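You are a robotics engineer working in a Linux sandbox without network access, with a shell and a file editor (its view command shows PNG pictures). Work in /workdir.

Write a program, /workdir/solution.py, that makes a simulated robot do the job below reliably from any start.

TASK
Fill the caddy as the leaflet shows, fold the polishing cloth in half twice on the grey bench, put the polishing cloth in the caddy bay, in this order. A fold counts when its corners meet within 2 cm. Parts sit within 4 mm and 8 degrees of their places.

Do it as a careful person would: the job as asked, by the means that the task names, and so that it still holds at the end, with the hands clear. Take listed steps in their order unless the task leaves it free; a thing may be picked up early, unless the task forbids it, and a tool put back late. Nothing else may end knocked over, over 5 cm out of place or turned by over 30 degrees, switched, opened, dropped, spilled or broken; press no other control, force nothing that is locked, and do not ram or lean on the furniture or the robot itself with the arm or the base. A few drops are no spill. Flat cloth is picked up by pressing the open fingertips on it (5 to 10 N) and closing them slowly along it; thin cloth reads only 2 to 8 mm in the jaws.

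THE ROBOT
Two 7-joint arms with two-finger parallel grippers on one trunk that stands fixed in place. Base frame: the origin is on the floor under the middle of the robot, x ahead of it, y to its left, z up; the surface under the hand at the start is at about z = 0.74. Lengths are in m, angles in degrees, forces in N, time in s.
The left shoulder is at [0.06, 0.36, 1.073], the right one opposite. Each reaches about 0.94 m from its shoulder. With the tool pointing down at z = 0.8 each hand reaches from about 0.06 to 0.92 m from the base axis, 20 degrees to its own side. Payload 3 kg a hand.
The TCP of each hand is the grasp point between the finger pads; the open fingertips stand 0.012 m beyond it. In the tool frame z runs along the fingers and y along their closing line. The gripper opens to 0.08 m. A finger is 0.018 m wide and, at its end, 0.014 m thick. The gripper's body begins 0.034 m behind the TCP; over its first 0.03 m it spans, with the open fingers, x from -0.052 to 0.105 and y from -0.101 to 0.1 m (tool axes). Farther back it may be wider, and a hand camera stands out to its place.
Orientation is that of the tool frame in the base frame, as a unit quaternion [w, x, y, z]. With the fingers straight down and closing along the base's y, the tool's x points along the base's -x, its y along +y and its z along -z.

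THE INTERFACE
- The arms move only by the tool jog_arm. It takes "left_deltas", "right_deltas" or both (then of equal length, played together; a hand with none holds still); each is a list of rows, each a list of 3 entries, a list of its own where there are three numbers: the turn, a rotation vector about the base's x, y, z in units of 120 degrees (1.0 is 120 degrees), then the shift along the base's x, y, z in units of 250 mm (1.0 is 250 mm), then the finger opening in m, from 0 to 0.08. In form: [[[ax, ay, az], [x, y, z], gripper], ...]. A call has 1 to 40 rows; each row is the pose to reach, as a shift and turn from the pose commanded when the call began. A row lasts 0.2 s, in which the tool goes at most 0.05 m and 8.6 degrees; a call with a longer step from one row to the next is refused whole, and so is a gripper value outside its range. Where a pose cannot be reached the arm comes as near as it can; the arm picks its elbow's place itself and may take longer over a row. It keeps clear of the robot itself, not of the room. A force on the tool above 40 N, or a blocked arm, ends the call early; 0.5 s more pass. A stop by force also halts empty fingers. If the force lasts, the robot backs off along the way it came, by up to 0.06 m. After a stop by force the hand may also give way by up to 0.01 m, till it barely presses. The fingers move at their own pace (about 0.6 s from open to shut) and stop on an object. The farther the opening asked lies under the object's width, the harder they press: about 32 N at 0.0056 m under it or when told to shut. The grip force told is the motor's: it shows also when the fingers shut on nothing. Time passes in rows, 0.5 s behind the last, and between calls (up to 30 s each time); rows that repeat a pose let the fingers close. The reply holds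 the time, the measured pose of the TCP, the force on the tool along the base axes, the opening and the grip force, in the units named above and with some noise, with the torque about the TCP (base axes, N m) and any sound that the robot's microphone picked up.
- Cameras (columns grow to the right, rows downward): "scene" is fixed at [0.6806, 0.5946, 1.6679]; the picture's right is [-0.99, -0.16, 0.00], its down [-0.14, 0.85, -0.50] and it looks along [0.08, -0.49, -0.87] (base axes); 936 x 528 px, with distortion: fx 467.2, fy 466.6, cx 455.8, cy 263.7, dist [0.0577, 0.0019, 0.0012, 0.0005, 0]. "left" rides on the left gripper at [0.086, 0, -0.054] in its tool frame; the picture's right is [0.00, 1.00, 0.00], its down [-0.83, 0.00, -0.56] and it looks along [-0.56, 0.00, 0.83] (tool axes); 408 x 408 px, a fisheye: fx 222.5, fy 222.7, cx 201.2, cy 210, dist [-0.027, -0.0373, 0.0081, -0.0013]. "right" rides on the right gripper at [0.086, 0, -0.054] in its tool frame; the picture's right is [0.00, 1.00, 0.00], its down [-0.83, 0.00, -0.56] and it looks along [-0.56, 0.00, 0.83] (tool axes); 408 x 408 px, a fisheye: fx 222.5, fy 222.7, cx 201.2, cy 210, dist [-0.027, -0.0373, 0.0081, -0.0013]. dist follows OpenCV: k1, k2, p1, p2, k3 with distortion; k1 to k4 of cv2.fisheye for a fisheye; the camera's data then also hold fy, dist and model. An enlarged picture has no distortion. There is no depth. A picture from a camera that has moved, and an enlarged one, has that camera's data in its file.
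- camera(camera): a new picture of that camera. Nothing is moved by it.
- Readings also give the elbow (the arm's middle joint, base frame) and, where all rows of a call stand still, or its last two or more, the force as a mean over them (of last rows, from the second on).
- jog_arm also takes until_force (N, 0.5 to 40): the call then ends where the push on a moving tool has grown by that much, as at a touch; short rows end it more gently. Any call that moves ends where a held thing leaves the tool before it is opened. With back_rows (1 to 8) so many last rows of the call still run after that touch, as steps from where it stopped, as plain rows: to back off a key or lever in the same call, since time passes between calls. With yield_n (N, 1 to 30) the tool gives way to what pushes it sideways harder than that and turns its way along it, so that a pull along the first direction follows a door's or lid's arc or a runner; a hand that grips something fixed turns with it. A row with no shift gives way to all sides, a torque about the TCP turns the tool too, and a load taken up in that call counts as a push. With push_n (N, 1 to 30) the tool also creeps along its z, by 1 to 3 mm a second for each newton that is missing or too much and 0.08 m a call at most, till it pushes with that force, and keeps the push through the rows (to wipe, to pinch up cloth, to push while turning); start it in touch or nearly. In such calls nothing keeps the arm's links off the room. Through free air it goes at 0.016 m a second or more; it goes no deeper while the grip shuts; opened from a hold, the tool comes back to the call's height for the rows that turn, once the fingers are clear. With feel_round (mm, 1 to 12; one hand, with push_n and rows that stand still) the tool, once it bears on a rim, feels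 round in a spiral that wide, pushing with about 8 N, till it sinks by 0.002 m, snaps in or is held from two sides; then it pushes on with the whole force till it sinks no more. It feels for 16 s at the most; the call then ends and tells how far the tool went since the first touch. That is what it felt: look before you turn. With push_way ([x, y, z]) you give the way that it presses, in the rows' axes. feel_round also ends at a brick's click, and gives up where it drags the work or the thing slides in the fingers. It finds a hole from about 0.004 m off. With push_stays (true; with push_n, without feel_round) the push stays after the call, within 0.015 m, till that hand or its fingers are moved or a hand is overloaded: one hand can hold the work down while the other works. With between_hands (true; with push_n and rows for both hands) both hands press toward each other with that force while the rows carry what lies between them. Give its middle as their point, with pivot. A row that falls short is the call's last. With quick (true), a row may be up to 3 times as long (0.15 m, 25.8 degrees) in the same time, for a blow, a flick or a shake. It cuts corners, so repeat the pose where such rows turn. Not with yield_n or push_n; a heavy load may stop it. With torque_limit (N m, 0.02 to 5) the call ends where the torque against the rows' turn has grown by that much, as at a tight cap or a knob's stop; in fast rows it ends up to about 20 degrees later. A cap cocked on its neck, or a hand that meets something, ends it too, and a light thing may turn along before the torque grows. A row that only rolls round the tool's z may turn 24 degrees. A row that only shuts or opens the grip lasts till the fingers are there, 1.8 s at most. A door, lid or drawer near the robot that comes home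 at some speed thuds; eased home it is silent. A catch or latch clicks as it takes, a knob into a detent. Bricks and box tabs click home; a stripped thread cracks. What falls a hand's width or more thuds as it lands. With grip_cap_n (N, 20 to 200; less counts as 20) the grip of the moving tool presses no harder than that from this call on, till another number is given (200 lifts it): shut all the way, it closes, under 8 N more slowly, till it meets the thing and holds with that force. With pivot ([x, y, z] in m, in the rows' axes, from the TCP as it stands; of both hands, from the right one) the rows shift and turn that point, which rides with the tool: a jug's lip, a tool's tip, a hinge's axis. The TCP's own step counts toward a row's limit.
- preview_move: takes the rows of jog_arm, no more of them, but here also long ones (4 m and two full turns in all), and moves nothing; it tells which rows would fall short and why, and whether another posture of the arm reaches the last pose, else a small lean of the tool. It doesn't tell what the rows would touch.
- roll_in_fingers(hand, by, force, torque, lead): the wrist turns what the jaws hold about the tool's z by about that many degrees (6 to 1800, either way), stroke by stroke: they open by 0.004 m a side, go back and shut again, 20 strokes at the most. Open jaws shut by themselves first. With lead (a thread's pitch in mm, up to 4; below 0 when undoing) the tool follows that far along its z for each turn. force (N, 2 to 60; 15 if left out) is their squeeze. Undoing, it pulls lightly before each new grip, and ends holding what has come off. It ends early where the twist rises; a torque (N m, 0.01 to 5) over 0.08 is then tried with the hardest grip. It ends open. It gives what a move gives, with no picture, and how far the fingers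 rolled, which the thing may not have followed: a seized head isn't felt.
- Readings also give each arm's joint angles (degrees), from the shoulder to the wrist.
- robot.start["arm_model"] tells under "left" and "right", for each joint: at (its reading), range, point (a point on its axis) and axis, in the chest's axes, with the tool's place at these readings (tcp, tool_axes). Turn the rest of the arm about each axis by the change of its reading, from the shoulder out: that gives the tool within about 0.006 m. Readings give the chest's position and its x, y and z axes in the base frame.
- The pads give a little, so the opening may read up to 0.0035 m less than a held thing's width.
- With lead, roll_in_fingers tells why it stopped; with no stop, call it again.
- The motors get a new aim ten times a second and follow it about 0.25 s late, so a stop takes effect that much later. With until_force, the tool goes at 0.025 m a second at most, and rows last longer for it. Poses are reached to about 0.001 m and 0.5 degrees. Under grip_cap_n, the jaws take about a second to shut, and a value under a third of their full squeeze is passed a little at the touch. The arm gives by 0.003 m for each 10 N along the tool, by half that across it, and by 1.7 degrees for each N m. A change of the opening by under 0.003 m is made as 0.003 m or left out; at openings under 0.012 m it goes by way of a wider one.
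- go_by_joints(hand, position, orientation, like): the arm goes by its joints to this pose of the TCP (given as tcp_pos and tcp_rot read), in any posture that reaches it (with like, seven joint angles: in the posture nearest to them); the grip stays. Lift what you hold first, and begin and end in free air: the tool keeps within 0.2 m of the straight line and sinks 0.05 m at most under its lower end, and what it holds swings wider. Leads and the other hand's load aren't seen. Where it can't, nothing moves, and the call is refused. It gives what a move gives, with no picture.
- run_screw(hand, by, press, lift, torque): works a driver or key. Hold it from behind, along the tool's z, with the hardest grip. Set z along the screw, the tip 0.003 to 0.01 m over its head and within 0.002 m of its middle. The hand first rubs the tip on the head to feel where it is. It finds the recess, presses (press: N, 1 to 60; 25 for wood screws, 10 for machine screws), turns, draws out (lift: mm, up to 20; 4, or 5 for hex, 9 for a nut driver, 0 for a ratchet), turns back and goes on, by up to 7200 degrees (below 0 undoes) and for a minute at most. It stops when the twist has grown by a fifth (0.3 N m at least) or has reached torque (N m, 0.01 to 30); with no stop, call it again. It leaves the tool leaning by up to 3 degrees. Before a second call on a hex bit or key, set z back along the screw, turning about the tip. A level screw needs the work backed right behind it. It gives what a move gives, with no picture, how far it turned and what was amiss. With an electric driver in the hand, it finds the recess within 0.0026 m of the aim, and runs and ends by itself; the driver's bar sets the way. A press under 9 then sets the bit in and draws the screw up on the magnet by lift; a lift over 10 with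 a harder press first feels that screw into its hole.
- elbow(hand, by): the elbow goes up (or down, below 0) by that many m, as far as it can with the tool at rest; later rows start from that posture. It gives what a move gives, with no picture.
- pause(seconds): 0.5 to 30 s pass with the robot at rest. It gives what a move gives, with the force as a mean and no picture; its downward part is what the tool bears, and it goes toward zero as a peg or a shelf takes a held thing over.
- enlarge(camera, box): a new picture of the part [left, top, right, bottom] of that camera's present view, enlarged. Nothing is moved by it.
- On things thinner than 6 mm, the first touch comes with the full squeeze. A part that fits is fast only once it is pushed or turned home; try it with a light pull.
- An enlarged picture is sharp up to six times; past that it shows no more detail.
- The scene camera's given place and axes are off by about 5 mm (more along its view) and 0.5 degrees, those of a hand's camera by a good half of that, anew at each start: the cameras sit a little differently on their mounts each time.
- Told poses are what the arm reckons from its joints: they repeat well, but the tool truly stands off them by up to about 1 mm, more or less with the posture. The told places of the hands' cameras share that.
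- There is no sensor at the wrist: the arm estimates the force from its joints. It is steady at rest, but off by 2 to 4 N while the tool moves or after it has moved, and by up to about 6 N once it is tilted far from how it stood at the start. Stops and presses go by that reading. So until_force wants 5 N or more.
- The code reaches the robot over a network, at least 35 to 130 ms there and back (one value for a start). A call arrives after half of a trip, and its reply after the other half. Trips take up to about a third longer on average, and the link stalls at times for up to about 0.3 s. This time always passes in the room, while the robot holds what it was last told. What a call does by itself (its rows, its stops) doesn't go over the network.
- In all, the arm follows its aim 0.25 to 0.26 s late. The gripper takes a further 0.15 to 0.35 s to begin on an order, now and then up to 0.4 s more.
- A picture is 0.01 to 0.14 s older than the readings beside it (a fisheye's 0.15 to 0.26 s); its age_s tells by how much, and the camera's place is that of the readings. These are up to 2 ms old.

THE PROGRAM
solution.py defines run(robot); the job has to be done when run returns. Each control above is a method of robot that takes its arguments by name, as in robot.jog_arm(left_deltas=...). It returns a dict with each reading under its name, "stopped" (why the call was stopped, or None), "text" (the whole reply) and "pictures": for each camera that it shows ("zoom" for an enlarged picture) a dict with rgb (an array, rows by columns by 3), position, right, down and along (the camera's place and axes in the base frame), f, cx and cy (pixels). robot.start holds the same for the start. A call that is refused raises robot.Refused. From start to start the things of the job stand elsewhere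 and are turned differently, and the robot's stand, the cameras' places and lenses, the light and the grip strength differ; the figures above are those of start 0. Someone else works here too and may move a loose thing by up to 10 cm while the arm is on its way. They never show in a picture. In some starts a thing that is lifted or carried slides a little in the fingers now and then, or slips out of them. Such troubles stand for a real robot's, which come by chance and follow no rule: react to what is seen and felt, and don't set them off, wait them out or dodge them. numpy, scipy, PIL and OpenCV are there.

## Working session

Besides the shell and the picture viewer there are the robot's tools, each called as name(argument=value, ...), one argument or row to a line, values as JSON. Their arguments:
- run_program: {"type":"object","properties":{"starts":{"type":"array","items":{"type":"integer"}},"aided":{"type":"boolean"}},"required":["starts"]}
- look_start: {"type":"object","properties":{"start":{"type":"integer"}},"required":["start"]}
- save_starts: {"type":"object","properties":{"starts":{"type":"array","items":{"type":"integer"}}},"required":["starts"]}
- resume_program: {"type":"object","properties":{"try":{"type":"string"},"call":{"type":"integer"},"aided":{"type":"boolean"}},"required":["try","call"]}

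Start 0 reads:
t: 0.0
left_tcp_pos: [0.5963, 0.2537, 1.011]
left_tcp_rot: [0.0, -0.001, 1.0, 0.0]
left_force: [0.0, 0.0, 0.0]
left_torque: [0.0, 0.0, 0.0]
left_grip_width: 0.0799
left_gripper_force: 0.0
left_joint angles: [6.1, 3.7, 5.2, 123.3, -0.4, 53.0, 11.6]
left_elbow: [0.1609, 0.3419, 1.3832]
right_tcp_pos: [0.55, -0.1944, 1.0417]
right_tcp_rot: [0.0, 0.0, 1.0, 0.0]
right_force: [0.0, 0.0, 0.0]
right_torque: [0.0, 0.0, 0.0]
right_grip_width: 0.0799
right_gripper_force: 0.1
right_joint angles: [13.9, -3.3, 4.8, 127.0, 0.3, 56.3, 18.4]
right_elbow: [0.1201, -0.3378, 1.3931]
chest position: [0.0001, 0.0001, 1.0728]
chest axes: [[1.0, 0.0004, 0.0], [-0.0004, 1.0, 0.0], [0.0, 0.0, 1.0]]
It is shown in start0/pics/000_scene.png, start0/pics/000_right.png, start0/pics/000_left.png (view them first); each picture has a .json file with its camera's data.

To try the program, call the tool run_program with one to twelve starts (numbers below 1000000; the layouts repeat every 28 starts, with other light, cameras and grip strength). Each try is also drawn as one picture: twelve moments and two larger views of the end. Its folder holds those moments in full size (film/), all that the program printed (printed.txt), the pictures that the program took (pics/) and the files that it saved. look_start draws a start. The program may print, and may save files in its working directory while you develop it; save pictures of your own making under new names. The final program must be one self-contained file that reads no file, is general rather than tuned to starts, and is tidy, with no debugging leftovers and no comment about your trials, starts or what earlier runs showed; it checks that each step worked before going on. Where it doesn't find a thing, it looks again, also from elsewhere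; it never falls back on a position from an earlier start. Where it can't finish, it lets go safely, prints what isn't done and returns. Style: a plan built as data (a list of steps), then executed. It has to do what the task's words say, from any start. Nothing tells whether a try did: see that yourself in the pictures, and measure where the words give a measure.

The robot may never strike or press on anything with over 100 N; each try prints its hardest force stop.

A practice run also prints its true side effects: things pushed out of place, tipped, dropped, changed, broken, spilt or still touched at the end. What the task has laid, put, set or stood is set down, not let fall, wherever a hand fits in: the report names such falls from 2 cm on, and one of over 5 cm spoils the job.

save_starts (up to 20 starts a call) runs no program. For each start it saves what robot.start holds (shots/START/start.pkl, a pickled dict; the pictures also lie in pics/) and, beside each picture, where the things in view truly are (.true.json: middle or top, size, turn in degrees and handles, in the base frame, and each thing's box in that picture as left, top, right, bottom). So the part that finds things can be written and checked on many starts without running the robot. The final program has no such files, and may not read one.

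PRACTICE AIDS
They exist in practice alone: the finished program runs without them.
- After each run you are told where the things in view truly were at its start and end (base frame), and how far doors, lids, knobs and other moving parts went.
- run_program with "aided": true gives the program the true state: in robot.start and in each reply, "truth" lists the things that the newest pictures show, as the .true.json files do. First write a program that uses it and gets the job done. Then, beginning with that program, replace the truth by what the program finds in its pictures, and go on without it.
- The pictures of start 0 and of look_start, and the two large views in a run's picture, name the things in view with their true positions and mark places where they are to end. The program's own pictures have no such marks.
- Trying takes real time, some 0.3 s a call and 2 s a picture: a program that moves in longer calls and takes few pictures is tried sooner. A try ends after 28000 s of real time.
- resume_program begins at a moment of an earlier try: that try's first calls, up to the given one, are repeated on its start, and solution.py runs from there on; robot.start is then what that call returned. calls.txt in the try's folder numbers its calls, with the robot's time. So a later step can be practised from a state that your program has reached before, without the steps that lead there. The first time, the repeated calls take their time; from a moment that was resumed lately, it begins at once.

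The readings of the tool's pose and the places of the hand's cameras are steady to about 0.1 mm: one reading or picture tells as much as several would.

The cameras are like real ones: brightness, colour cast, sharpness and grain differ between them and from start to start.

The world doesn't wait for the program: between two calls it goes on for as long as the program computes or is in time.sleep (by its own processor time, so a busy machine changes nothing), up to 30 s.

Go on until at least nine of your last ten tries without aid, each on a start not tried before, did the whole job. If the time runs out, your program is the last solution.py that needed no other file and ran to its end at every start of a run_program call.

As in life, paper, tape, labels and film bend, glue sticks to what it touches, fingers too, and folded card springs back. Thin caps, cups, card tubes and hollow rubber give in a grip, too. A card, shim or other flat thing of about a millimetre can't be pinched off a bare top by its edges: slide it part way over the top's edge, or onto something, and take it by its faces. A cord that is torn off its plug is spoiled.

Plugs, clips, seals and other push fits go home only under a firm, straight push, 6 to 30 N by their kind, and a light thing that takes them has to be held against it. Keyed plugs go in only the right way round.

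```bash
cd /workdir; ls -laR . | head -50; cat start0/pics/*.json; nproc; free -g; python3 -c "import cv2, scipy, numpy, sys; print(cv2.__version__, scipy.__version__, numpy.__version__, sys.version)"; pip list 2>/dev/null
```

```text
.:
total 16
drwxr-xr-x  4 agent agent 4096 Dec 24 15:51 .
drwxr-xr-x 22 root  root  4096 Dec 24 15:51 ..
drwxr-xr-x  2 agent agent 4096 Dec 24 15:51 pics
drwxr-xr-x  3 agent agent 4096 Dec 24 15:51 start0

./pics:
total 8
drwxr-xr-x 2 agent agent 4096 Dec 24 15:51 .
drwxr-xr-x 4 agent agent 4096 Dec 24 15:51 ..

./start0:
total 12
drwxr-xr-x 3 agent agent 4096 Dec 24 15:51 .
drwxr-xr-x 4 agent agent 4096 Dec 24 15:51 ..
drwxr-xr-x 2 agent agent 4096 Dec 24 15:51 pics

./start0/pics:
total 984
drwxr-xr-x 2 agent agent   4096 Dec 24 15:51 .
drwxr-xr-x 3 agent agent   4096 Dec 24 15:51 ..
-rw-r--r-- 1 agent agent    274 Jan  1  1970 000_left.json
-rw-r--r-- 1 agent agent 202099 Jan  1  1970 000_left.png
-rw-r--r-- 1 agent agent    274 Jan  1  1970 000_right.json
-rw-r--r-- 1 agent agent 196048 Jan  1  1970 000_right.png
-rw-r--r-- 1 agent agent    274 Jan  1  1970 000_scene.json
-rw-r--r-- 1 agent agent 583783 Jan  1  1970 000_scene.png
{"position": [0.5101, 0.2534, 1.0648], "right": [-0.0004, 1.0, -0.0005], "down": [0.8274, 0.0007, 0.5617], "along": [0.5617, -0.0002, -0.8274], "f": 222.5, "cx": 201.2, "cy": 210.0, "fy": 222.7, "dist": [-0.027, -0.0373, 0.0081, -0.0013], "model": "fisheye", "age_s": 0.174}{"position": [0.4631, -0.1943, 1.0955], "right": [0.0003, 1.0, -0.0008], "down": [0.8272, 0.0001, 0.5618], "along": [0.5618, -0.0009, -0.8272], "f": 222.5, "cx": 201.2, "cy": 210.0, "fy": 222.7, "dist": [-0.027, -0.0373, 0.0081, -0.0013], "model": "fisheye", "age_s": 0.202}{"position": [0.6806, 0.5946, 1.6679], "right": [-0.9866, -0.163, 0.0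], "down": [-0.1411, 0.8541, -0.5007], "along": [0.0816, -0.494, -0.8656], "f": 467.2, "cx": 455.8, "cy": 263.7, "fy": 466.6, "dist": [0.0577, 0.0019, 0.0012, 0.0005, 0], "model": "radial", "age_s": 0.048}2
               total        used        free      shared  buff/cache   available
Mem:               3           0           3           0           0           3
Swap:              0           0           0
4.12.0 1.16.1 2.3.5 3.13.15 (main, Aug  5 2026, 12:25:43) [GCC 15.3.0]
```

View /workdir/start0/pics/000_scene.png

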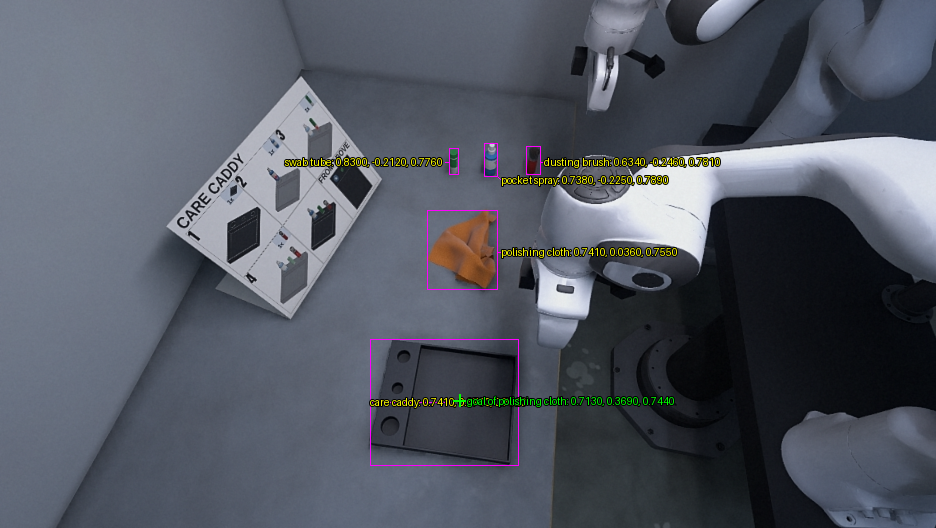

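View /workdir/start0/pics/000_right.png

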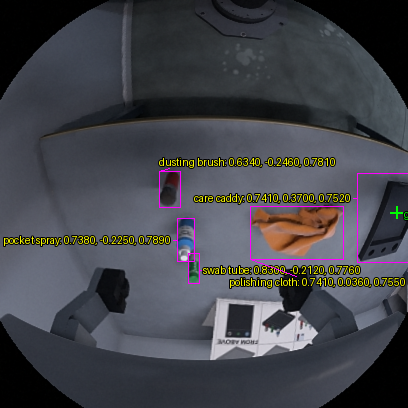

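View /workdir/start0/pics/000_left.png

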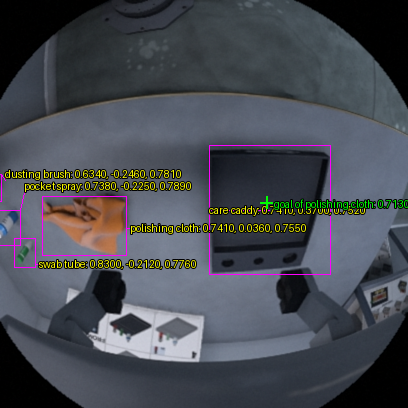

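save_starts(
  starts=[0,1,2,3,4,5,6,7,8,9,10,11,12,13,14,15,16,17,18,19],
)

```text
shots/0: start.pkl, pics/000_scene.true.json, pics/000_right.true.json, pics/000_left.true.json
shots/1: start.pkl, pics/000_scene.true.json, pics/000_right.true.json, pics/000_left.true.json
shots/2: start.pkl, pics/000_scene.true.json, pics/000_right.true.json, pics/000_left.true.json
shots/3: start.pkl, pics/000_scene.true.json, pics/000_right.true.json, pics/000_left.true.json
shots/4: start.pkl, pics/000_scene.true.json, pics/000_right.true.json, pics/000_left.true.json
shots/5: start.pkl, pics/000_scene.true.json, pics/000_right.true.json, pics/000_left.true.json
shots/6: start.pkl, pics/000_scene.true.json, pics/000_right.true.json, pics/000_left.true.json
shots/7: start.pkl, pics/000_scene.true.json, pics/000_right.true.json, pics/000_left.true.json
shots/8: start.pkl, pics/000_scene.true.json, pics/000_right.true.json, pics/000_left.true.json
shots/9: start.pkl, pics/000_scene.true.json, pics/000_right.true.json, pics/000_left.true.json
shots/10: start.pkl, pics/000_scene.true.json, pics/000_right.true.json, pics/000_left.true.json
shots/11: start.pkl, pics/000_scene.true.json, pics/000_right.true.json, pics/000_left.true.json
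shots/12: start.pkl, pics/000_scene.true.json, pics/000_right.true.json, pics/000_left.true.json
shots/13: start.pkl, pics/000_scene.true.json, pics/000_right.true.json, pics/000_left.true.json
shots/14: start.pkl, pics/000_scene.true.json, pics/000_right.true.json, pics/000_left.true.json
shots/15: start.pkl, pics/000_scene.true.json, pics/000_right.true.json, pics/000_left.true.json
shots/16: start.pkl, pics/000_scene.true.json, pics/000_right.true.json, pics/000_left.true.json
shots/17: start.pkl, pics/000_scene.true.json, pics/000_right.true.json, pics/000_left.true.json
shots/18: start.pkl, pics/000_scene.true.json, pics/000_right.true.json, pics/000_left.true.json
shots/19: start.pkl, pics/000_scene.true.json, pics/000_right.true.json, pics/000_left.true.json
```

look_start(
  start=1,
)

```text
t: 0.0
left_tcp_pos: [0.6711, 0.1828, 1.0729]
left_tcp_rot: [0.0, -0.001, 1.0, 0.0]
left_force: [0.0, 0.0, 0.0]
left_torque: [0.0, 0.0, 0.0]
left_grip_width: 0.0799
left_gripper_force: 0.1
left_joint angles: [12.3, 15.3, 4.3, 98.0, -1.2, 66.7, 17.0]
left_elbow: [0.218, 0.319, 1.3561]
right_tcp_pos: [0.5883, -0.3495, 1.0071]
right_tcp_rot: [0.0, 0.0, 1.0, 0.001]
right_force: [0.0, 0.0, 0.0]
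right_torque: [0.0, 0.0, 0.0]
right_grip_width: 0.0799
right_gripper_force: 0.0
right_joint angles: [1.3, 1.0, -0.2, 127.4, 0.1, 51.6, 1.1]
right_elbow: [0.148, -0.358, 1.3877]
chest position: [-0.0, 0.0001, 1.073]
chest axes: [[1.0, 0.0, 0.0], [0.0, 1.0, 0.0], [0.0, 0.0, 1.0]]
pictures: runs/002_start1/pics/000_scene.png, runs/002_start1/pics/000_right.png, runs/002_start1/pics/000_left.png
```

save_starts(
  starts=[20,21,22,23,24,25,26,27,28,29,30,31,32,33,34,35,36,37,38,39],
)

```text
shots/20: start.pkl, pics/000_scene.true.json, pics/000_right.true.json, pics/000_left.true.json
shots/21: start.pkl, pics/000_scene.true.json, pics/000_right.true.json, pics/000_left.true.json
shots/22: start.pkl, pics/000_scene.true.json, pics/000_right.true.json, pics/000_left.true.json
shots/23: start.pkl, pics/000_scene.true.json, pics/000_right.true.json, pics/000_left.true.json
shots/24: start.pkl, pics/000_scene.true.json, pics/000_right.true.json, pics/000_left.true.json
shots/25: start.pkl, pics/000_scene.true.json, pics/000_right.true.json, pics/000_left.true.json
shots/26: start.pkl, pics/000_scene.true.json, pics/000_right.true.json, pics/000_left.true.json
shots/27: start.pkl, pics/000_scene.true.json, pics/000_right.true.json, pics/000_left.true.json
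shots/28: start.pkl, pics/000_scene.true.json, pics/000_right.true.json, pics/000_left.true.json
shots/29: start.pkl, pics/000_scene.true.json, pics/000_right.true.json, pics/000_left.true.json
shots/30: start.pkl, pics/000_scene.true.json, pics/000_right.true.json, pics/000_left.true.json
shots/31: start.pkl, pics/000_scene.true.json, pics/000_right.true.json, pics/000_left.true.json
shots/32: start.pkl, pics/000_scene.true.json, pics/000_right.true.json, pics/000_left.true.json
shots/33: start.pkl, pics/000_scene.true.json, pics/000_right.true.json, pics/000_left.true.json
shots/34: start.pkl, pics/000_scene.true.json, pics/000_right.true.json, pics/000_left.true.json
shots/35: start.pkl, pics/000_scene.true.json, pics/000_right.true.json, pics/000_left.true.json
shots/36: start.pkl, pics/000_scene.true.json, pics/000_right.true.json, pics/000_left.true.json
shots/37: start.pkl, pics/000_scene.true.json, pics/000_right.true.json, pics/000_left.true.json
shots/38: start.pkl, pics/000_scene.true.json, pics/000_right.true.json, pics/000_left.true.json
shots/39: start.pkl, pics/000_scene.true.json, pics/000_right.true.json, pics/000_left.true.json
```

```bash
cd /workdir; ls shots/0 shots/0/pics; cat shots/0/pics/000_scene.true.json; echo; python3 -c "
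import pickle
d=pickle.load(open('shots/0/start.pkl','rb'))
for k,v in d.items():
    if k=='pictures':
        for c,p in v.items(): print(c,{a:(b if a!='rgb' else b.shape) for a,b in p.items()})
    else: print(k,repr(v))
"
```

```text
shots/0:
pics
start.pkl

shots/0/pics:
000_left.json
000_left.png
000_left.true.json
000_right.json
000_right.png
000_right.true.json
000_scene.json
000_scene.png
000_scene.true.json
{"time_s": 0.0, "things": [{"name": "care caddy", "centre": [0.741, 0.37, 0.752], "size": [0.2, 0.256, 0.024], "yaw": -88.0, "tilt": 0, "foot_top_z": [0.74, 0.764], "box": [370, 339, 518, 465]}, {"name": "pocket spray", "centre": [0.738, -0.225, 0.789], "size": [0.032, 0.032, 0.098], "yaw": -90.0, "tilt": 0, "foot_top_z": [0.74, 0.838], "box": [484, 143, 497, 176]}, {"name": "swab tube", "centre": [0.83, -0.212, 0.776], "size": [0.021, 0.021, 0.072], "yaw": -110.0, "tilt": 0, "foot_top_z": [0.74, 0.812], "box": [449, 148, 458, 174]}, {"name": "dusting brush", "centre": [0.634, -0.246, 0.781], "size": [0.027, 0.027, 0.083], "yaw": -89.0, "tilt": 0, "foot_top_z": [0.74, 0.823], "box": [526, 146, 540, 174]}, {"name": "polishing cloth", "centre": [0.741, 0.036, 0.755], "corners": [[0.699, -0.083, 0.741], [0.739, -0.094, 0.741], [0.845, 0.063, 0.741], [0.703, 0.122, 0.753]], "top_z": 0.792, "own_corners": [[0.773, 0.102, 0.746], [0.71, 0.059, 0.741], [0.699, -0.083, 0.741], [0.845, 0.063, 0.741]], "lies_open": 0.25, "box": [427, 210, 497, 289]}, {"name": "grey bench", "top": [0.938, 0.125, 0.74], "size": [1.29, 0.8], "yaw": -90.0}, {"name": "caddy bay", "top": [0.713, 0.369, 0.744], "size": [0.192, 0.192], "yaw": -88.0}]}
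stopped None
text 't: 0.0\nleft_tcp_pos: [0.5963, 0.2537, 1.011]\nleft_tcp_rot: [0.0, -0.001, 1.0, 0.0]\nleft_force: [0.0, 0.0, 0.0]\nleft_torque: [0.0, 0.0, 0.0]\nleft_grip_width: 0.0799\nleft_gripper_force: 0.0\nleft_joint angles: [6.1, 3.7, 5.2, 123.3, -0.4, 53.0, 11.6]\nleft_elbow: [0.1609, 0.3419, 1.3832]\nright_tcp_pos: [0.55, -0.1944, 1.0417]\nright_tcp_rot: [0.0, 0.0, 1.0, 0.0]\nright_force: [0.0, 0.0, 0.0]\nright_torque: [0.0, 0.0, 0.0]\nright_grip_width: 0.0799\nright_gripper_force: 0.1\nright_joint angles: [13.9, -3.3, 4.8, 127.0, 0.3, 56.3, 18.4]\nright_elbow: [0.1201, -0.3378, 1.3931]\nchest position: [0.0001, 0.0001, 1.0728]\nchest axes: [[1.0, 0.0004, 0.0], [-0.0004, 1.0, 0.0], [0.0, 0.0, 1.0]]'
t 0.0
left_tcp_pos [0.5963, 0.2537, 1.011]
left_tcp_rot [0.0, -0.001, 1.0, 0.0]
left_force [0.0, 0.0, 0.0]
left_torque [0.0, 0.0, 0.0]
left_grip_width 0.0799
left_gripper_force 0.0
left_joint angles [6.1, 3.7, 5.2, 123.3, -0.4, 53.0, 11.6]
left_elbow [0.1609, 0.3419, 1.3832]
right_tcp_pos [0.55, -0.1944, 1.0417]
right_tcp_rot [0.0, 0.0, 1.0, 0.0]
right_force [0.0, 0.0, 0.0]
right_torque [0.0, 0.0, 0.0]
right_grip_width 0.0799
right_gripper_force 0.1
right_joint angles [13.9, -3.3, 4.8, 127.0, 0.3, 56.3, 18.4]
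right_elbow [0.1201, -0.3378, 1.3931]
chest position [0.0001, 0.0001, 1.0728]
chest axes [[1.0, 0.0004, 0.0], [-0.0004, 1.0, 0.0], [0.0, 0.0, 1.0]]
scene {'position': array([0.6806, 0.5946, 1.6679]), 'right': array([-0.9866, -0.163 ,  0.    ]), 'down': array([-0.1411,  0.8541, -0.5007]), 'along': array([ 0.0816, -0.494 , -0.8656]), 'f': 467.2, 'cx': 455.8, 'cy': 263.7, 'fy': 466.6, 'dist': array([0.0577, 0.0019, 0.0012, 0.0005, 0.    ]), 'model': 'radial', 'age_s': 0.048, 'rgb': (528, 936, 3)}
right {'position': array([ 0.4631, -0.1943,  1.0955]), 'right': array([ 3.e-04,  1.e+00, -8.e-04]), 'down': array([8.272e-01, 1.000e-04, 5.618e-01]), 'along': array([ 0.5618, -0.0009, -0.8272]), 'f': 222.5, 'cx': 201.2, 'cy': 210.0, 'fy': 222.7, 'dist': array([-0.027 , -0.0373,  0.0081, -0.0013]), 'model': 'fisheye', 'age_s': 0.202, 'rgb': (408, 408, 3)}
left {'position': array([0.5101, 0.2534, 1.0648]), 'right': array([-4.e-04,  1.e+00, -5.e-04]), 'down': array([8.274e-01, 7.000e-04, 5.617e-01]), 'along': array([ 5.617e-01, -2.000e-04, -8.274e-01]), 'f': 222.5, 'cx': 201.2, 'cy': 210.0, 'fy': 222.7, 'dist': array([-0.027 , -0.0373,  0.0081, -0.0013]), 'model': 'fisheye', 'age_s': 0.174, 'rgb': (408, 408, 3)}
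arm_model {'left': {'at': [6.08, 3.69, 5.22, 123.31, -0.44, 53.04, 11.61], 'range': [[-164.0, 164.0], [-99.0, 99.0], [-164.0, 164.0], [6.0, 174.0], [-164.0, 164.0], [-33.0, 179.0], [-209.0, 119.0]], 'point': [[0.06, 0.36, 0.0], [0.06, 0.36, 0.0], [0.0802, 0.3578, 0.3153], [0.1609, 0.3417, 0.3101], [0.5102, 0.271, 0.145], [0.5102, 0.271, 0.145], [0.5964, 0.2534, 0.038]], 'axis': [[0.0, 0.0, -1.0], [0.106, 0.9944, 0.0], [-0.064, 0.0068, -0.9979], [0.1957, 0.9806, -0.0058], [-0.7827, 0.1598, 0.6015], [0.2003, 0.9797, 0.0003], [0.0003, -0.0004, 1.0]], 'slides': [False, False, False, False, False, False, False], 'tcp': [0.5964, 0.2535, -0.062], 'tool_axes': [[-1.0, -0.0011, 0.0003], [-0.0011, 1.0, 0.0004], [-0.0003, 0.0004, -1.0]]}, 'right': {'at': [13.86, -3.35, 4.76, 127.05, 0.33, 56.3, 18.42], 'range': [[-164.0, 164.0], [-99.0, 99.0], [-164.0, 164.0], [6.0, 174.0], [-164.0, 164.0], [-33.0, 179.0], [-209.0, 119.0]], 'point': [[0.06, -0.36, 0.0], [0.06, -0.36, 0.0], [0.0421, -0.3644, 0.3155], [0.1201, -0.3381, 0.3203], [0.4665, -0.2223, 0.1757], [0.4665, -0.2223, 0.1757], [0.55, -0.1945, 0.0687]], 'axis': [[0.0, 0.0, 1.0], [-0.2395, 0.9709, 0.0], [-0.0567, -0.014, 0.9983], [-0.319, 0.9477, -0.0048], [0.7892, 0.2628, -0.5551], [-0.316, 0.9488, 0.0], [-0.0002, 0.0, -1.0]], 'slides': [False, False, False, False, False, False, False], 'tcp': [0.5499, -0.1945, -0.0313], 'tool_axes': [[-1.0, 0.0, 0.0002], [0.0, 1.0, 0.0], [-0.0002, 0.0, -1.0]]}}
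```

View /workdir/runs/002_start1/pics/000_scene.png

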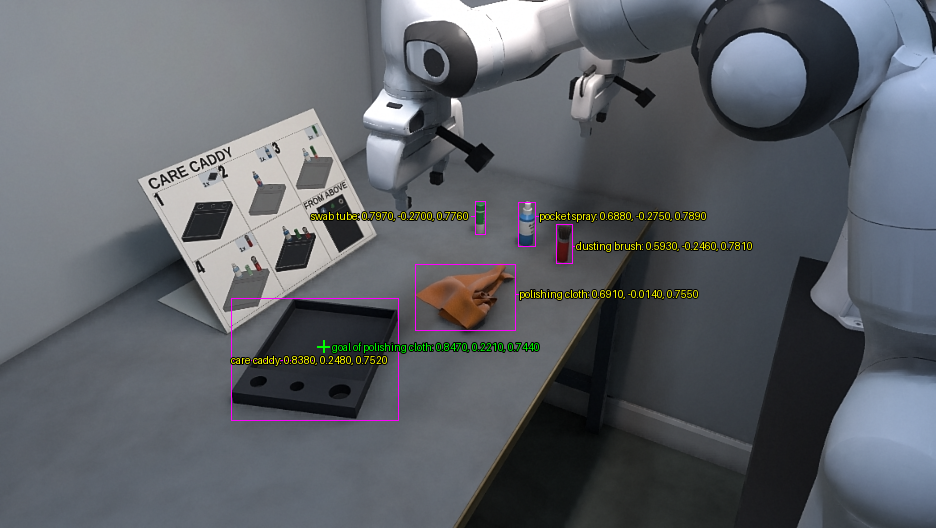

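```bash
cd /workdir; mkdir -p dev out; cat > dev/sheet.py <<'E'
import pickle, json, cv2, numpy as np
for b in range(0,40,8):
    ims=[]
    for s in range(b,b+8):
        d=pickle.load(open(f'shots/{s}/start.pkl','rb'))
        im=d['pictures']['scene']['rgb'][:,:,::-1].copy()
        cv2.putText(im,str(s),(10,40),0,1.3,(0,255,255),2)
        ims.append(cv2.resize(im,(936,528)))
    cv2.imwrite(f'out/sheet{b}.png',np.vstack([np.hstack(ims[i:i+2]) for i in range(0,8,2)]))
for s in range(40):
    d=pickle.load(open(f'shots/{s}/start.pkl','rb'))
    T={}
    for c in ['scene','left','right']:
        for t in json.load(open(f'shots/{s}/pics/000_{c}.true.json'))['things']: T[t['name']]=t
    p=d['pictures']['scene']
    print(s,p['rgb'].shape,p['position'],p['along'],p['f'],d['pictures']['left']['rgb'].shape,d['pictures']['left']['f'], d['left_tcp_pos'],d['right_tcp_pos'])
    for n,t in T.items(): print('    ',n,{k:v for k,v in t.items() if k not in('name','box','foot_top_z','tilt','corners')})
E
python3 dev/sheet.py | head -170
```

```text
0 (528, 936, 3) [0.6806 0.5946 1.6679] [ 0.0816 -0.494  -0.8656] 467.2 (408, 408, 3) 222.5 [0.5963, 0.2537, 1.011] [0.55, -0.1944, 1.0417]
     care caddy {'centre': [0.741, 0.37, 0.752], 'size': [0.2, 0.256, 0.024], 'yaw': -88.0}
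     pocket spray {'centre': [0.738, -0.225, 0.789], 'size': [0.032, 0.032, 0.098], 'yaw': -90.0}
     swab tube {'centre': [0.83, -0.212, 0.776], 'size': [0.021, 0.021, 0.072], 'yaw': -110.0}
     dusting brush {'centre': [0.634, -0.246, 0.781], 'size': [0.027, 0.027, 0.083], 'yaw': -89.0}
     polishing cloth {'centre': [0.741, 0.036, 0.755], 'top_z': 0.792, 'own_corners': [[0.773, 0.102, 0.746], [0.71, 0.059, 0.741], [0.699, -0.083, 0.741], [0.845, 0.063, 0.741]], 'lies_open': 0.25}
     grey bench {'top': [0.938, 0.125, 0.74], 'size': [1.29, 0.8], 'yaw': -90.0}
     caddy bay {'top': [0.713, 0.369, 0.744], 'size': [0.192, 0.192], 'yaw': -88.0}
1 (528, 936, 3) [0.1949 0.9523 1.5185] [ 0.3982 -0.7447 -0.5356] 695.5 (408, 408, 3) 222.5 [0.6711, 0.1828, 1.0729] [0.5883, -0.3495, 1.0071]
     care caddy {'centre': [0.838, 0.248, 0.752], 'size': [0.2, 0.256, 0.024], 'yaw': 18.0}
     pocket spray {'centre': [0.688, -0.275, 0.789], 'size': [0.032, 0.032, 0.098], 'yaw': -90.0}
     swab tube {'centre': [0.797, -0.27, 0.776], 'size': [0.021, 0.021, 0.072], 'yaw': -88.0}
     dusting brush {'centre': [0.593, -0.246, 0.781], 'size': [0.027, 0.027, 0.083], 'yaw': -83.0}
     polishing cloth {'centre': [0.691, -0.014, 0.755], 'top_z': 0.792, 'own_corners': [[0.723, 0.052, 0.746], [0.66, 0.008, 0.741], [0.649, -0.133, 0.741], [0.795, 0.013, 0.741]], 'lies_open': 0.25}
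     grey bench {'top': [0.888, 0.075, 0.74], 'size': [1.29, 0.8], 'yaw': -90.0}
     caddy bay {'top': [0.847, 0.221, 0.744], 'size': [0.192, 0.192], 'yaw': 18.0}
2 (528, 936, 3) [0.1769 0.6674 1.4699] [ 0.3574 -0.6072 -0.7096] 652.5 (408, 408, 3) 222.5 [0.4851, 0.2161, 1.0109] [0.5003, -0.2695, 1.0146]
     care caddy {'centre': [0.683, 0.342, 0.752], 'size': [0.2, 0.256, 0.024], 'yaw': 178.0}
     pocket spray {'centre': [0.538, -0.225, 0.789], 'size': [0.032, 0.032, 0.098], 'yaw': -90.0}
     swab tube {'centre': [0.615, -0.199, 0.776], 'size': [0.021, 0.021, 0.072], 'yaw': -89.0}
     dusting brush {'centre': [0.434, -0.253, 0.781], 'size': [0.027, 0.027, 0.083], 'yaw': -110.0}
     polishing cloth {'centre': [0.541, 0.036, 0.755], 'top_z': 0.792, 'own_corners': [[0.573, 0.102, 0.746], [0.51, 0.059, 0.741], [0.499, -0.083, 0.741], [0.645, 0.063, 0.741]], 'lies_open': 0.25}
     grey bench {'top': [0.738, 0.125, 0.74], 'size': [1.29, 0.8], 'yaw': -90.0}
     caddy bay {'top': [0.684, 0.37, 0.744], 'size': [0.192, 0.192], 'yaw': 178.0}
3 (528, 936, 3) [0.2298 0.8557 1.1682] [ 0.3214 -0.8594 -0.3977] 622.9 (408, 408, 3) 222.5 [0.5945, 0.2307, 1.0255] [0.5945, -0.3041, 1.0236]
     care caddy {'centre': [0.667, 0.325, 0.752], 'size': [0.2, 0.256, 0.024], 'yaw': 168.0}
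     pocket spray {'centre': [0.538, -0.275, 0.789], 'size': [0.032, 0.032, 0.098], 'yaw': -90.0}
     swab tube {'centre': [0.628, -0.25, 0.776], 'size': [0.021, 0.021, 0.072], 'yaw': -106.0}
     dusting brush {'centre': [0.445, -0.274, 0.781], 'size': [0.027, 0.027, 0.083], 'yaw': -89.0}
     polishing cloth {'centre': [0.541, -0.014, 0.755], 'top_z': 0.792, 'own_corners': [[0.573, 0.052, 0.746], [0.51, 0.009, 0.741], [0.499, -0.133, 0.741], [0.645, 0.013, 0.741]], 'lies_open': 0.25}
     grey bench {'top': [0.738, 0.075, 0.74], 'size': [1.29, 0.8], 'yaw': -90.0}
     caddy bay {'top': [0.673, 0.353, 0.744], 'size': [0.192, 0.192], 'yaw': 168.0}
4 (528, 936, 3) [-0.1046  1.211   1.8675] [ 0.452  -0.6463 -0.6148] 695.5 (408, 408, 3) 222.5 [0.6197, 0.2636, 1.0539] [0.6021, -0.3265, 0.9876]
     care caddy {'centre': [0.783, 0.377, 0.752], 'size': [0.2, 0.256, 0.024], 'yaw': 89.0}
     pocket spray {'centre': [0.638, -0.275, 0.789], 'size': [0.032, 0.032, 0.098], 'yaw': -90.0}
     swab tube {'centre': [0.739, -0.257, 0.776], 'size': [0.021, 0.021, 0.072], 'yaw': -97.0}
     dusting brush {'centre': [0.523, -0.277, 0.781], 'size': [0.027, 0.027, 0.083], 'yaw': -110.0}
     polishing cloth {'centre': [0.641, -0.014, 0.755], 'top_z': 0.792, 'own_corners': [[0.673, 0.052, 0.746], [0.61, 0.009, 0.741], [0.599, -0.133, 0.741], [0.745, 0.013, 0.741]], 'lies_open': 0.25}
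     grey bench {'top': [0.838, 0.075, 0.74], 'size': [1.29, 0.8], 'yaw': -90.0}
     caddy bay {'top': [0.811, 0.377, 0.744], 'size': [0.192, 0.192], 'yaw': 89.0}
5 (528, 936, 3) [0.5989 0.5918 1.6079] [ 0.119  -0.5679 -0.8145] 455.7 (408, 408, 3) 222.5 [0.5299, 0.0974, 1.0144] [0.5952, -0.2946, 1.0162]
     care caddy {'centre': [0.688, 0.304, 0.752], 'size': [0.2, 0.256, 0.024], 'yaw': -90.0}
     pocket spray {'centre': [0.688, -0.325, 0.789], 'size': [0.032, 0.032, 0.098], 'yaw': -90.0}
     swab tube {'centre': [0.799, -0.313, 0.776], 'size': [0.021, 0.021, 0.072], 'yaw': -88.0}
     dusting brush {'centre': [0.59, -0.32, 0.781], 'size': [0.027, 0.027, 0.083], 'yaw': -83.0}
     polishing cloth {'centre': [0.691, -0.064, 0.755], 'top_z': 0.792, 'own_corners': [[0.723, 0.002, 0.746], [0.66, -0.041, 0.741], [0.649, -0.183, 0.741], [0.795, -0.037, 0.741]], 'lies_open': 0.25}
     grey bench {'top': [0.888, 0.025, 0.74], 'size': [1.29, 0.8], 'yaw': -90.0}
     caddy bay {'top': [0.66, 0.304, 0.744], 'size': [0.192, 0.192], 'yaw': -90.0}
6 (528, 936, 3) [-0.048   0.8847  1.5412] [ 0.5149 -0.6491 -0.5601] 695.5 (408, 408, 3) 222.5 [0.4835, 0.1913, 0.9807] [0.5998, -0.3017, 1.0259]
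     care caddy {'centre': [0.758, 0.331, 0.752], 'size': [0.2, 0.256, 0.024], 'yaw': 2.0}
     pocket spray {'centre': [0.638, -0.225, 0.789], 'size': [0.032, 0.032, 0.098], 'yaw': -90.0}
     swab tube {'centre': [0.729, -0.199, 0.776], 'size': [0.021, 0.021, 0.072], 'yaw': -121.0}
     dusting brush {'centre': [0.543, -0.214, 0.781], 'size': [0.027, 0.027, 0.083], 'yaw': -82.0}
     polishing cloth {'centre': [0.641, 0.036, 0.755], 'top_z': 0.792, 'own_corners': [[0.673, 0.102, 0.746], [0.61, 0.059, 0.741], [0.599, -0.083, 0.741], [0.745, 0.063, 0.741]], 'lies_open': 0.25}
     grey bench {'top': [0.838, 0.125, 0.74], 'size': [1.29, 0.8], 'yaw': -90.0}
     caddy bay {'top': [0.759, 0.303, 0.744], 'size': [0.192, 0.192], 'yaw': 2.0}
7 (528, 936, 3) [0.1447 0.6504 1.5121] [ 0.4254 -0.5209 -0.7401] 532.6 (408, 408, 3) 222.5 [0.539, 0.1727, 1.0634] [0.535, -0.1913, 1.057]
     care caddy {'centre': [0.541, 0.385, 0.752], 'size': [0.2, 0.256, 0.024], 'yaw': -89.0}
     pocket spray {'centre': [0.538, -0.225, 0.789], 'size': [0.032, 0.032, 0.098], 'yaw': -90.0}
     swab tube {'centre': [0.652, -0.209, 0.776], 'size': [0.021, 0.021, 0.072], 'yaw': -105.0}
     dusting brush {'centre': [0.422, -0.214, 0.781], 'size': [0.027, 0.027, 0.083], 'yaw': -101.0}
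     polishing cloth {'centre': [0.541, 0.036, 0.755], 'top_z': 0.792, 'own_corners': [[0.573, 0.102, 0.746], [0.51, 0.059, 0.741], [0.499, -0.083, 0.741], [0.645, 0.063, 0.741]], 'lies_open': 0.25}
     grey bench {'top': [0.738, 0.125, 0.74], 'size': [1.29, 0.8], 'yaw': -90.0}
     caddy bay {'top': [0.513, 0.384, 0.744], 'size': [0.192, 0.192], 'yaw': -89.0}
8 (528, 936, 3) [0.6246 0.8371 1.4335] [ 0.0238 -0.7468 -0.6646] 497.9 (408, 408, 3) 222.5 [0.5546, 0.2058, 1.0103] [0.5681, -0.2155, 1.0647]
     care caddy {'centre': [0.638, 0.395, 0.752], 'size': [0.2, 0.256, 0.024], 'yaw': -90.0}
     pocket spray {'centre': [0.638, -0.225, 0.789], 'size': [0.032, 0.032, 0.098], 'yaw': -90.0}
     swab tube {'centre': [0.752, -0.212, 0.776], 'size': [0.021, 0.021, 0.072], 'yaw': -99.0}
     dusting brush {'centre': [0.528, -0.211, 0.781], 'size': [0.027, 0.027, 0.083], 'yaw': -68.0}
     polishing cloth {'centre': [0.641, 0.036, 0.755], 'top_z': 0.792, 'own_corners': [[0.673, 0.102, 0.746], [0.61, 0.059, 0.741], [0.599, -0.083, 0.741], [0.745, 0.063, 0.741]], 'lies_open': 0.25}
     grey bench {'top': [0.838, 0.125, 0.74], 'size': [1.29, 0.8], 'yaw': -90.0}
     caddy bay {'top': [0.61, 0.395, 0.744], 'size': [0.192, 0.192], 'yaw': -90.0}
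9 (528, 936, 3) [0.6523 0.7952 1.4216] [ 0.0421 -0.7542 -0.6553] 500.3 (408, 408, 3) 222.5 [0.5216, 0.1639, 1.0395] [0.5556, -0.2469, 1.0468]
     care caddy {'centre': [0.688, 0.345, 0.752], 'size': [0.2, 0.256, 0.024], 'yaw': -90.0}
     pocket spray {'centre': [0.688, -0.275, 0.789], 'size': [0.032, 0.032, 0.098], 'yaw': -90.0}
     swab tube {'centre': [0.759, -0.255, 0.776], 'size': [0.021, 0.021, 0.072], 'yaw': -79.0}
     dusting brush {'centre': [0.578, -0.277, 0.781], 'size': [0.027, 0.027, 0.083], 'yaw': -114.0}
     polishing cloth {'centre': [0.691, -0.014, 0.755], 'top_z': 0.792, 'own_corners': [[0.723, 0.052, 0.746], [0.66, 0.009, 0.741], [0.649, -0.133, 0.741], [0.795, 0.013, 0.741]], 'lies_open': 0.25}
     grey bench {'top': [0.888, 0.075, 0.74], 'size': [1.29, 0.8], 'yaw': -90.0}
     caddy bay {'top': [0.66, 0.345, 0.744], 'size': [0.192, 0.192], 'yaw': -90.0}
10 (528, 936, 3) [ 0.5494 -0.182   1.8189] [ 0.1098  0.2085 -0.9718] 531.2 (408, 408, 3) 222.5 [0.5962, 0.1758, 1.0741] [0.4633, -0.2531, 1.0205]
     care caddy {'centre': [0.641, 0.306, 0.752], 'size': [0.2, 0.256, 0.024], 'yaw': -91.0}
     pocket spray {'centre': [0.638, -0.275, 0.789], 'size': [0.032, 0.032, 0.098], 'yaw': -90.0}
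     swab tube {'centre': [0.725, -0.255, 0.776], 'size': [0.021, 0.021, 0.072], 'yaw': -82.0}
     dusting brush {'centre': [0.541, -0.299, 0.781], 'size': [0.027, 0.027, 0.083], 'yaw': -82.0}
     polishing cloth {'centre': [0.641, -0.014, 0.755], 'top_z': 0.792, 'own_corners': [[0.673, 0.052, 0.746], [0.61, 0.008, 0.741], [0.599, -0.133, 0.741], [0.745, 0.013, 0.741]], 'lies_open': 0.25}
     grey bench {'top': [0.838, 0.075, 0.74], 'size': [1.29, 0.8], 'yaw': -90.0}
     caddy bay {'top': [0.613, 0.306, 0.744], 'size': [0.192, 0.192], 'yaw': -91.0}
11 (528, 936, 3) [-0.0782  0.8428  1.6363] [ 0.5516 -0.5353 -0.6397] 695.5 (408, 408, 3) 222.5 [0.5163, 0.2676, 1.0557] [0.5595, -0.2749, 1.0864]
     care caddy {'centre': [0.638, 0.395, 0.752], 'size': [0.2, 0.256, 0.024], 'yaw': -90.0}
     pocket spray {'centre': [0.638, -0.225, 0.789], 'size': [0.032, 0.032, 0.098], 'yaw': -90.0}
     swab tube {'centre': [0.726, -0.203, 0.776], 'size': [0.021, 0.021, 0.072], 'yaw': -96.0}
     dusting brush {'centre': [0.545, -0.201, 0.781], 'size': [0.027, 0.027, 0.083], 'yaw': -77.0}
     polishing cloth {'centre': [0.641, 0.036, 0.755], 'top_z': 0.792, 'own_corners': [[0.673, 0.102, 0.746], [0.61, 0.058, 0.741], [0.599, -0.083, 0.741], [0.745, 0.063, 0.741]], 'lies_open': 0.25}
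     grey bench {'top': [0.838, 0.125, 0.74], 'size': [1.29, 0.8], 'yaw': -90.0}
     caddy bay {'top': [0.61, 0.395, 0.744], 'size': [0.192, 0.192], 'yaw': -90.0}
12 (528, 936, 3) [-0.0224  1.3007  1.8872] [ 0.3827 -0.6819 -0.6234] 695.5 (408, 408, 3) 222.5 [0.6402, 0.2503, 0.9871] [0.5988, -0.2625, 1.0166]
     care caddy {'centre': [0.586, 0.401, 0.752], 'size': [0.2, 0.256, 0.024], 'yaw': -89.0}
     pocket spray {'centre': [0.588, -0.225, 0.789], 'size': [0.032, 0.032, 0.098], 'yaw': -90.0}
     swab tube {'centre': [0.684, -0.216, 0.776], 'size': [0.021, 0.021, 0.072], 'yaw': -70.0}
     dusting brush {'centre': [0.479, -0.218, 0.781], 'size': [0.027, 0.027, 0.083], 'yaw': -70.0}
     polishing cloth {'centre': [0.591, 0.036, 0.755], 'top_z': 0.792, 'own_corners': [[0.623, 0.102, 0.746], [0.56, 0.059, 0.741], [0.549, -0.083, 0.741], [0.695, 0.063, 0.741]], 'lies_open': 0.25}
     grey bench {'top': [0.788, 0.125, 0.74], 'size': [1.29, 0.8], 'yaw': -90.0}
     caddy bay {'top': [0.558, 0.401, 0.744], 'size': [0.192, 0.192], 'yaw': -89.0}
     care caddy leaflet {'centre': [0.989, 0.118, 0.873], 'size': [0.42, 0.193, 0.265], 'yaw': -87.0}
13 (528, 936, 3) [-0.4507  1.5058  2.0377] [ 0.5137 -0.6665 -0.5402] 695.5 (408, 408, 3) 222.5 [0.5299, 0.1741, 1.0247] [0.5582, -0.2893, 1.0499]
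     care caddy {'centre': [0.762, 0.316, 0.752], 'size': [0.2, 0.256, 0.024], 'yaw': -174.0}
     pocket spray {'centre': [0.638, -0.275, 0.789], 'size': [0.032, 0.032, 0.098], 'yaw': -90.0}
     swab tube {'centre': [0.726, -0.263, 0.776], 'size': [0.021, 0.021, 0.072], 'yaw': -87.0}
     dusting brush {'centre': [0.524, -0.257, 0.781], 'size': [0.027, 0.027, 0.083], 'yaw': -77.0}
     polishing cloth {'centre': [0.641, -0.014, 0.755], 'top_z': 0.792, 'own_corners': [[0.673, 0.052, 0.746], [0.61, 0.008, 0.741], [0.599, -0.133, 0.741], [0.745, 0.013, 0.741]], 'lies_open': 0.25}
     grey bench {'top': [0.838, 0.075, 0.74], 'size': [1.29, 0.8], 'yaw': -90.0}
     caddy bay {'top': [0.759, 0.344, 0.744], 'size': [0.192, 0.192], 'yaw': -174.0}
14 (528, 936, 3) [-0.0184  1.0611  1.6061] [ 0.4431 -0.6696 -0.5961] 695.5 (408, 408, 3) 222.5 [0.6413, 0.2474, 1.0224] [0.6159, -0.159, 1.0172]
     care caddy {'centre': [0.676, 0.477, 0.752], 'size': [0.2, 0.256, 0.024], 'yaw': 87.0}
     pocket spray {'centre': [0.538, -0.225, 0.789], 'size': [0.032, 0.032, 0.098], 'yaw': -90.0}
     swab tube {'centre': [0.632, -0.201, 0.776], 'size': [0.021, 0.021, 0.072], 'yaw': -89.0}
     dusting brush {'centre': [0.451, -0.21, 0.781], 'size': [0.027, 0.027, 0.083], 'yaw': -101.0}
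     polishing cloth {'centre': [0.541, 0.036, 0.755], 'top_z': 0.792, 'own_corners': [[0.573, 0.102, 0.746], [0.51, 0.058, 0.741], [0.499, -0.083, 0.741], [0.645, 0.063, 0.741]], 'lies_open': 0.25}
     grey bench {'top': [0.738, 0.125, 0.74], 'size': [1.29, 0.8], 'yaw': -90.0}
     caddy bay {'top': [0.704, 0.476, 0.744], 'size': [0.192, 0.192], 'yaw': 87.0}
     care caddy leaflet {'centre': [0.95, 0.162, 0.873], 'size': [0.42, 0.193, 0.265], 'yaw': -83.0}
15 (528, 936, 3) [0.528  0.8228 1.8674] [ 0.2351 -0.5736 -0.7847] 695.5 (408, 408, 3) 222.5 [0.5008, 0.1856, 1.0624] [0.4782, -0.2375, 1.0093]
     care caddy {'centre': [0.854, 0.251, 0.752], 'size': [0.2, 0.256, 0.024], 'yaw': -9.0}
     pocket spray {'centre': [0.738, -0.225, 0.789], 'size': [0.032, 0.032, 0.098], 'yaw': -90.0}
     swab tube {'centre': [0.83, -0.226, 0.776], 'size': [0.021, 0.021, 0.072], 'yaw': -90.0}
     dusting brush {'centre': [0.627, -0.216, 0.781], 'size': [0.027, 0.027, 0.083], 'yaw': -68.0}
     polishing cloth {'centre': [0.739, 0.039, 0.754], 'top_z': 0.794, 'own_corners': [[0.771, 0.109, 0.741], [0.704, 0.051, 0.741], [0.688, -0.074, 0.741], [0.853, 0.071, 0.741]], 'lies_open': 0.28}
     grey bench {'top': [0.938, 0.125, 0.74], 'size': [1.29, 0.8], 'yaw': -90.0}
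     caddy bay {'top': [0.85, 0.223, 0.744], 'size': [0.192, 0.192], 'yaw': -9.0}
16 (528, 936, 3) [-0.1299  0.7695  2.2079] [ 0.427  -0.4257 -0.7978] 695.5 (408, 408, 3) 222.5 [0.6154, 0.2043, 1.0825] [0.4575, -0.255, 0.9885]
     care caddy {'centre': [0.636, 0.345, 0.752], 'size': [0.2, 0.256, 0.024], 'yaw': -90.0}
     pocket spray {'centre': [0.638, -0.275, 0.789], 'size': [0.032, 0.032, 0.098], 'yaw': -90.0}
     swab tube {'centre': [0.717, -0.259, 0.776], 'size': [0.021, 0.021, 0.072], 'yaw': -77.0}
     dusting brush {'centre': [0.532, -0.287, 0.781], 'size': [0.027, 0.027, 0.083], 'yaw': -70.0}
     polishing cloth {'centre': [0.641, -0.014, 0.755], 'top_z': 0.792, 'own_corners': [[0.673, 0.052, 0.746], [0.61, 0.009, 0.741], [0.599, -0.133, 0.741], [0.745, 0.013, 0.741]], 'lies_open': 0.25}
     grey bench {'top': [0.838, 0.075, 0.74], 'size': [1.29, 0.8], 'yaw': -90.0}
     caddy bay {'top': [0.608, 0.345, 0.744], 'size': [0.192, 0.192], 'yaw': -90.0}
17 (528, 936, 3) [0.3176 0.7815 1.414 ] [ 0.2125 -0.7109 -0.6704] 524.9 (408, 408, 3) 222.5 [0.5185, 0.2442, 1.0794] [0.4828, -0.2618, 0.9943]
     care caddy {'centre': [0.539, 0.36, 0.752], 'size': [0.2, 0.256, 0.024], 'yaw': -89.0}
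     pocket spray {'centre': [0.538, -0.225, 0.789], 'size': [0.032, 0.032, 0.098], 'yaw': -90.0}
     swab tube {'centre': [0.63, -0.202, 0.776], 'size': [0.021, 0.021, 0.072], 'yaw': -96.0}
     dusting brush {'centre': [0.442, -0.206, 0.781], 'size': [0.027, 0.027, 0.083], 'yaw': -87.0}
     polishing cloth {'centre': [0.541, 0.036, 0.755], 'top_z': 0.792, 'own_corners': [[0.573, 0.102, 0.746], [0.51, 0.059, 0.741], [0.499, -0.083, 0.741], [0.645, 0.063, 0.741]], 'lies_open': 0.25}
     grey bench {'top': [0.738, 0.125, 0.74], 'size': [1.29, 0.8], 'yaw': -90.0}
     caddy bay {'top': [0.511, 0.359, 0.744], 'size': [0.192, 0.192], 'yaw': -89.0}
18 (528, 936, 3) [0.0604 0.6136 1.3725] [ 0.5975 -0.542  -0.591 ] 590.0 (408, 408, 3) 222.5 [0.5233, 0.1808, 1.0673] [0.549, -0.2302, 1.0836]
     care caddy {'centre': [0.691, 0.423, 0.752], 'size': [0.2, 0.256, 0.024], 'yaw': -89.0}
     pocket spray {'centre': [0.688, -0.225, 0.789], 'size': [0.032, 0.032, 0.098], 'yaw': -90.0}
     swab tube {'centre': [0.796, -0.206, 0.776], 'size': [0.021, 0.021, 0.072], 'yaw': -109.0}
     dusting brush {'centre': [0.603, -0.226, 0.781], 'size': [0.027, 0.027, 0.083], 'yaw': -97.0}
     polishing cloth {'centre': [0.691, 0.036, 0.755], 'top_z': 0.792, 'own_corners': [[0.723, 0.102, 0.746], [0.66, 0.058, 0.741], [0.649, -0.083, 0.741], [0.795, 0.063, 0.741]], 'lies_open': 0.25}
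     grey bench {'top': [0.888, 0.125, 0.74], 'size': [1.29, 0.8], 'yaw': -90.0}
     caddy bay {'top': [0.663, 0.422, 0.744], 'size': [0.192, 0.192], 'yaw': -89.0}
19 (528, 936, 3) [0.3311 0.8099 1.5027] [ 0.2315 -0.648  -0.7256] 535.0 (408, 408, 3) 222.5 [0.6121, 0.184, 1.0125] [0.5963, -0.3505, 0.9979]
     care caddy {'centre': [0.718, 0.419, 0.752], 'size': [0.2, 0.256, 0.024], 'yaw': 163.0}
     pocket spray {'centre': [0.588, -0.275, 0.789], 'size': [0.032, 0.032, 0.098], 'yaw': -90.0}
     swab tube {'centre': [0.683, -0.256, 0.776], 'size': [0.021, 0.021, 0.072], 'yaw': -64.0}
     dusting brush {'centre': [0.496, -0.27, 0.781], 'size': [0.027, 0.027, 0.083], 'yaw': -83.0}
     polishing cloth {'centre': [0.591, -0.014, 0.755], 'top_z': 0.792, 'own_corners': [[0.623, 0.052, 0.746], [0.56, 0.009, 0.741], [0.549, -0.133, 0.741], [0.695, 0.013, 0.741]], 'lies_open': 0.25}
     grey bench {'top': [0.788, 0.075, 0.74], 'size': [1.29, 0.8], 'yaw': -90.0}
     caddy bay {'top': [0.726, 0.446, 0.744], 'size': [0.192, 0.192], 'yaw': 163.0}
     care caddy leaflet {'centre': [0.99, 0.096, 0.873], 'size': [0.42, 0.193, 0.265], 'yaw': -93.0}
20 (528, 936, 3) [0.3429 0.8134 1.3638] [ 0.3154 -0.7282 -0.6084] 505.4 (408, 408, 3) 222.5 [0.6341, 0.2374, 1.0555] [0.5167, -0.2765, 1.0123]
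     care caddy {'centre': [0.639, 0.388, 0.752], 'size': [0.2, 0.256, 0.024], 'yaw': -90.0}
     pocket spray {'centre': [0.638, -0.225, 0.789], 'size': [0.032, 0.032, 0.098], 'yaw': -90.0}
     swab tube {'centre': [0.721, -0.204, 0.776], 'size': [0.021, 0.021, 0.072], 'yaw': -64.0}
     dusting brush {'centre': [0.533, -0.23, 0.781], 'size': [0.027, 0.027, 0.083], 'yaw': -108.0}
     polishing cloth {'centre': [0.641, 0.036, 0.755], 'top_z': 0.792, 'own_corners': [[0.673, 0.102, 0.746], [0.61, 0.058, 0.741], [0.599, -0.083, 0.741], [0.745, 0.063, 0.741]], 'lies_open': 0.25}
     grey bench {'top': [0.838, 0.125, 0.74], 'size': [1.29, 0.8], 'yaw': -90.0}Traceback (most recent call last):
  File "/workdir/dev/sheet.py", line 16, in <module>
    print(s,p['rgb'].shape,p['position'],p['along'],p['f'],d['pictures']['left']['rgb'].shape,d['pictures']['left']['f'], d['left_tcp_pos'],d['right_tcp_pos'])
    ~~~~~^^^^^^^^^^^^^^^^^^^^^^^^^^^^^^^^^^^^^^^^^^^^^^^^^^^^^^^^^^^^^^^^^^^^^^^^^^^^^^^^^^^^^^^^^^^^^^^^^^^^^^^^^^^^^^^^^^^^^^^^^^^^^^^^^^^^^^^^^^^^^^^^^^^^^^
BrokenPipeError: [Errno 32] Broken pipe
```

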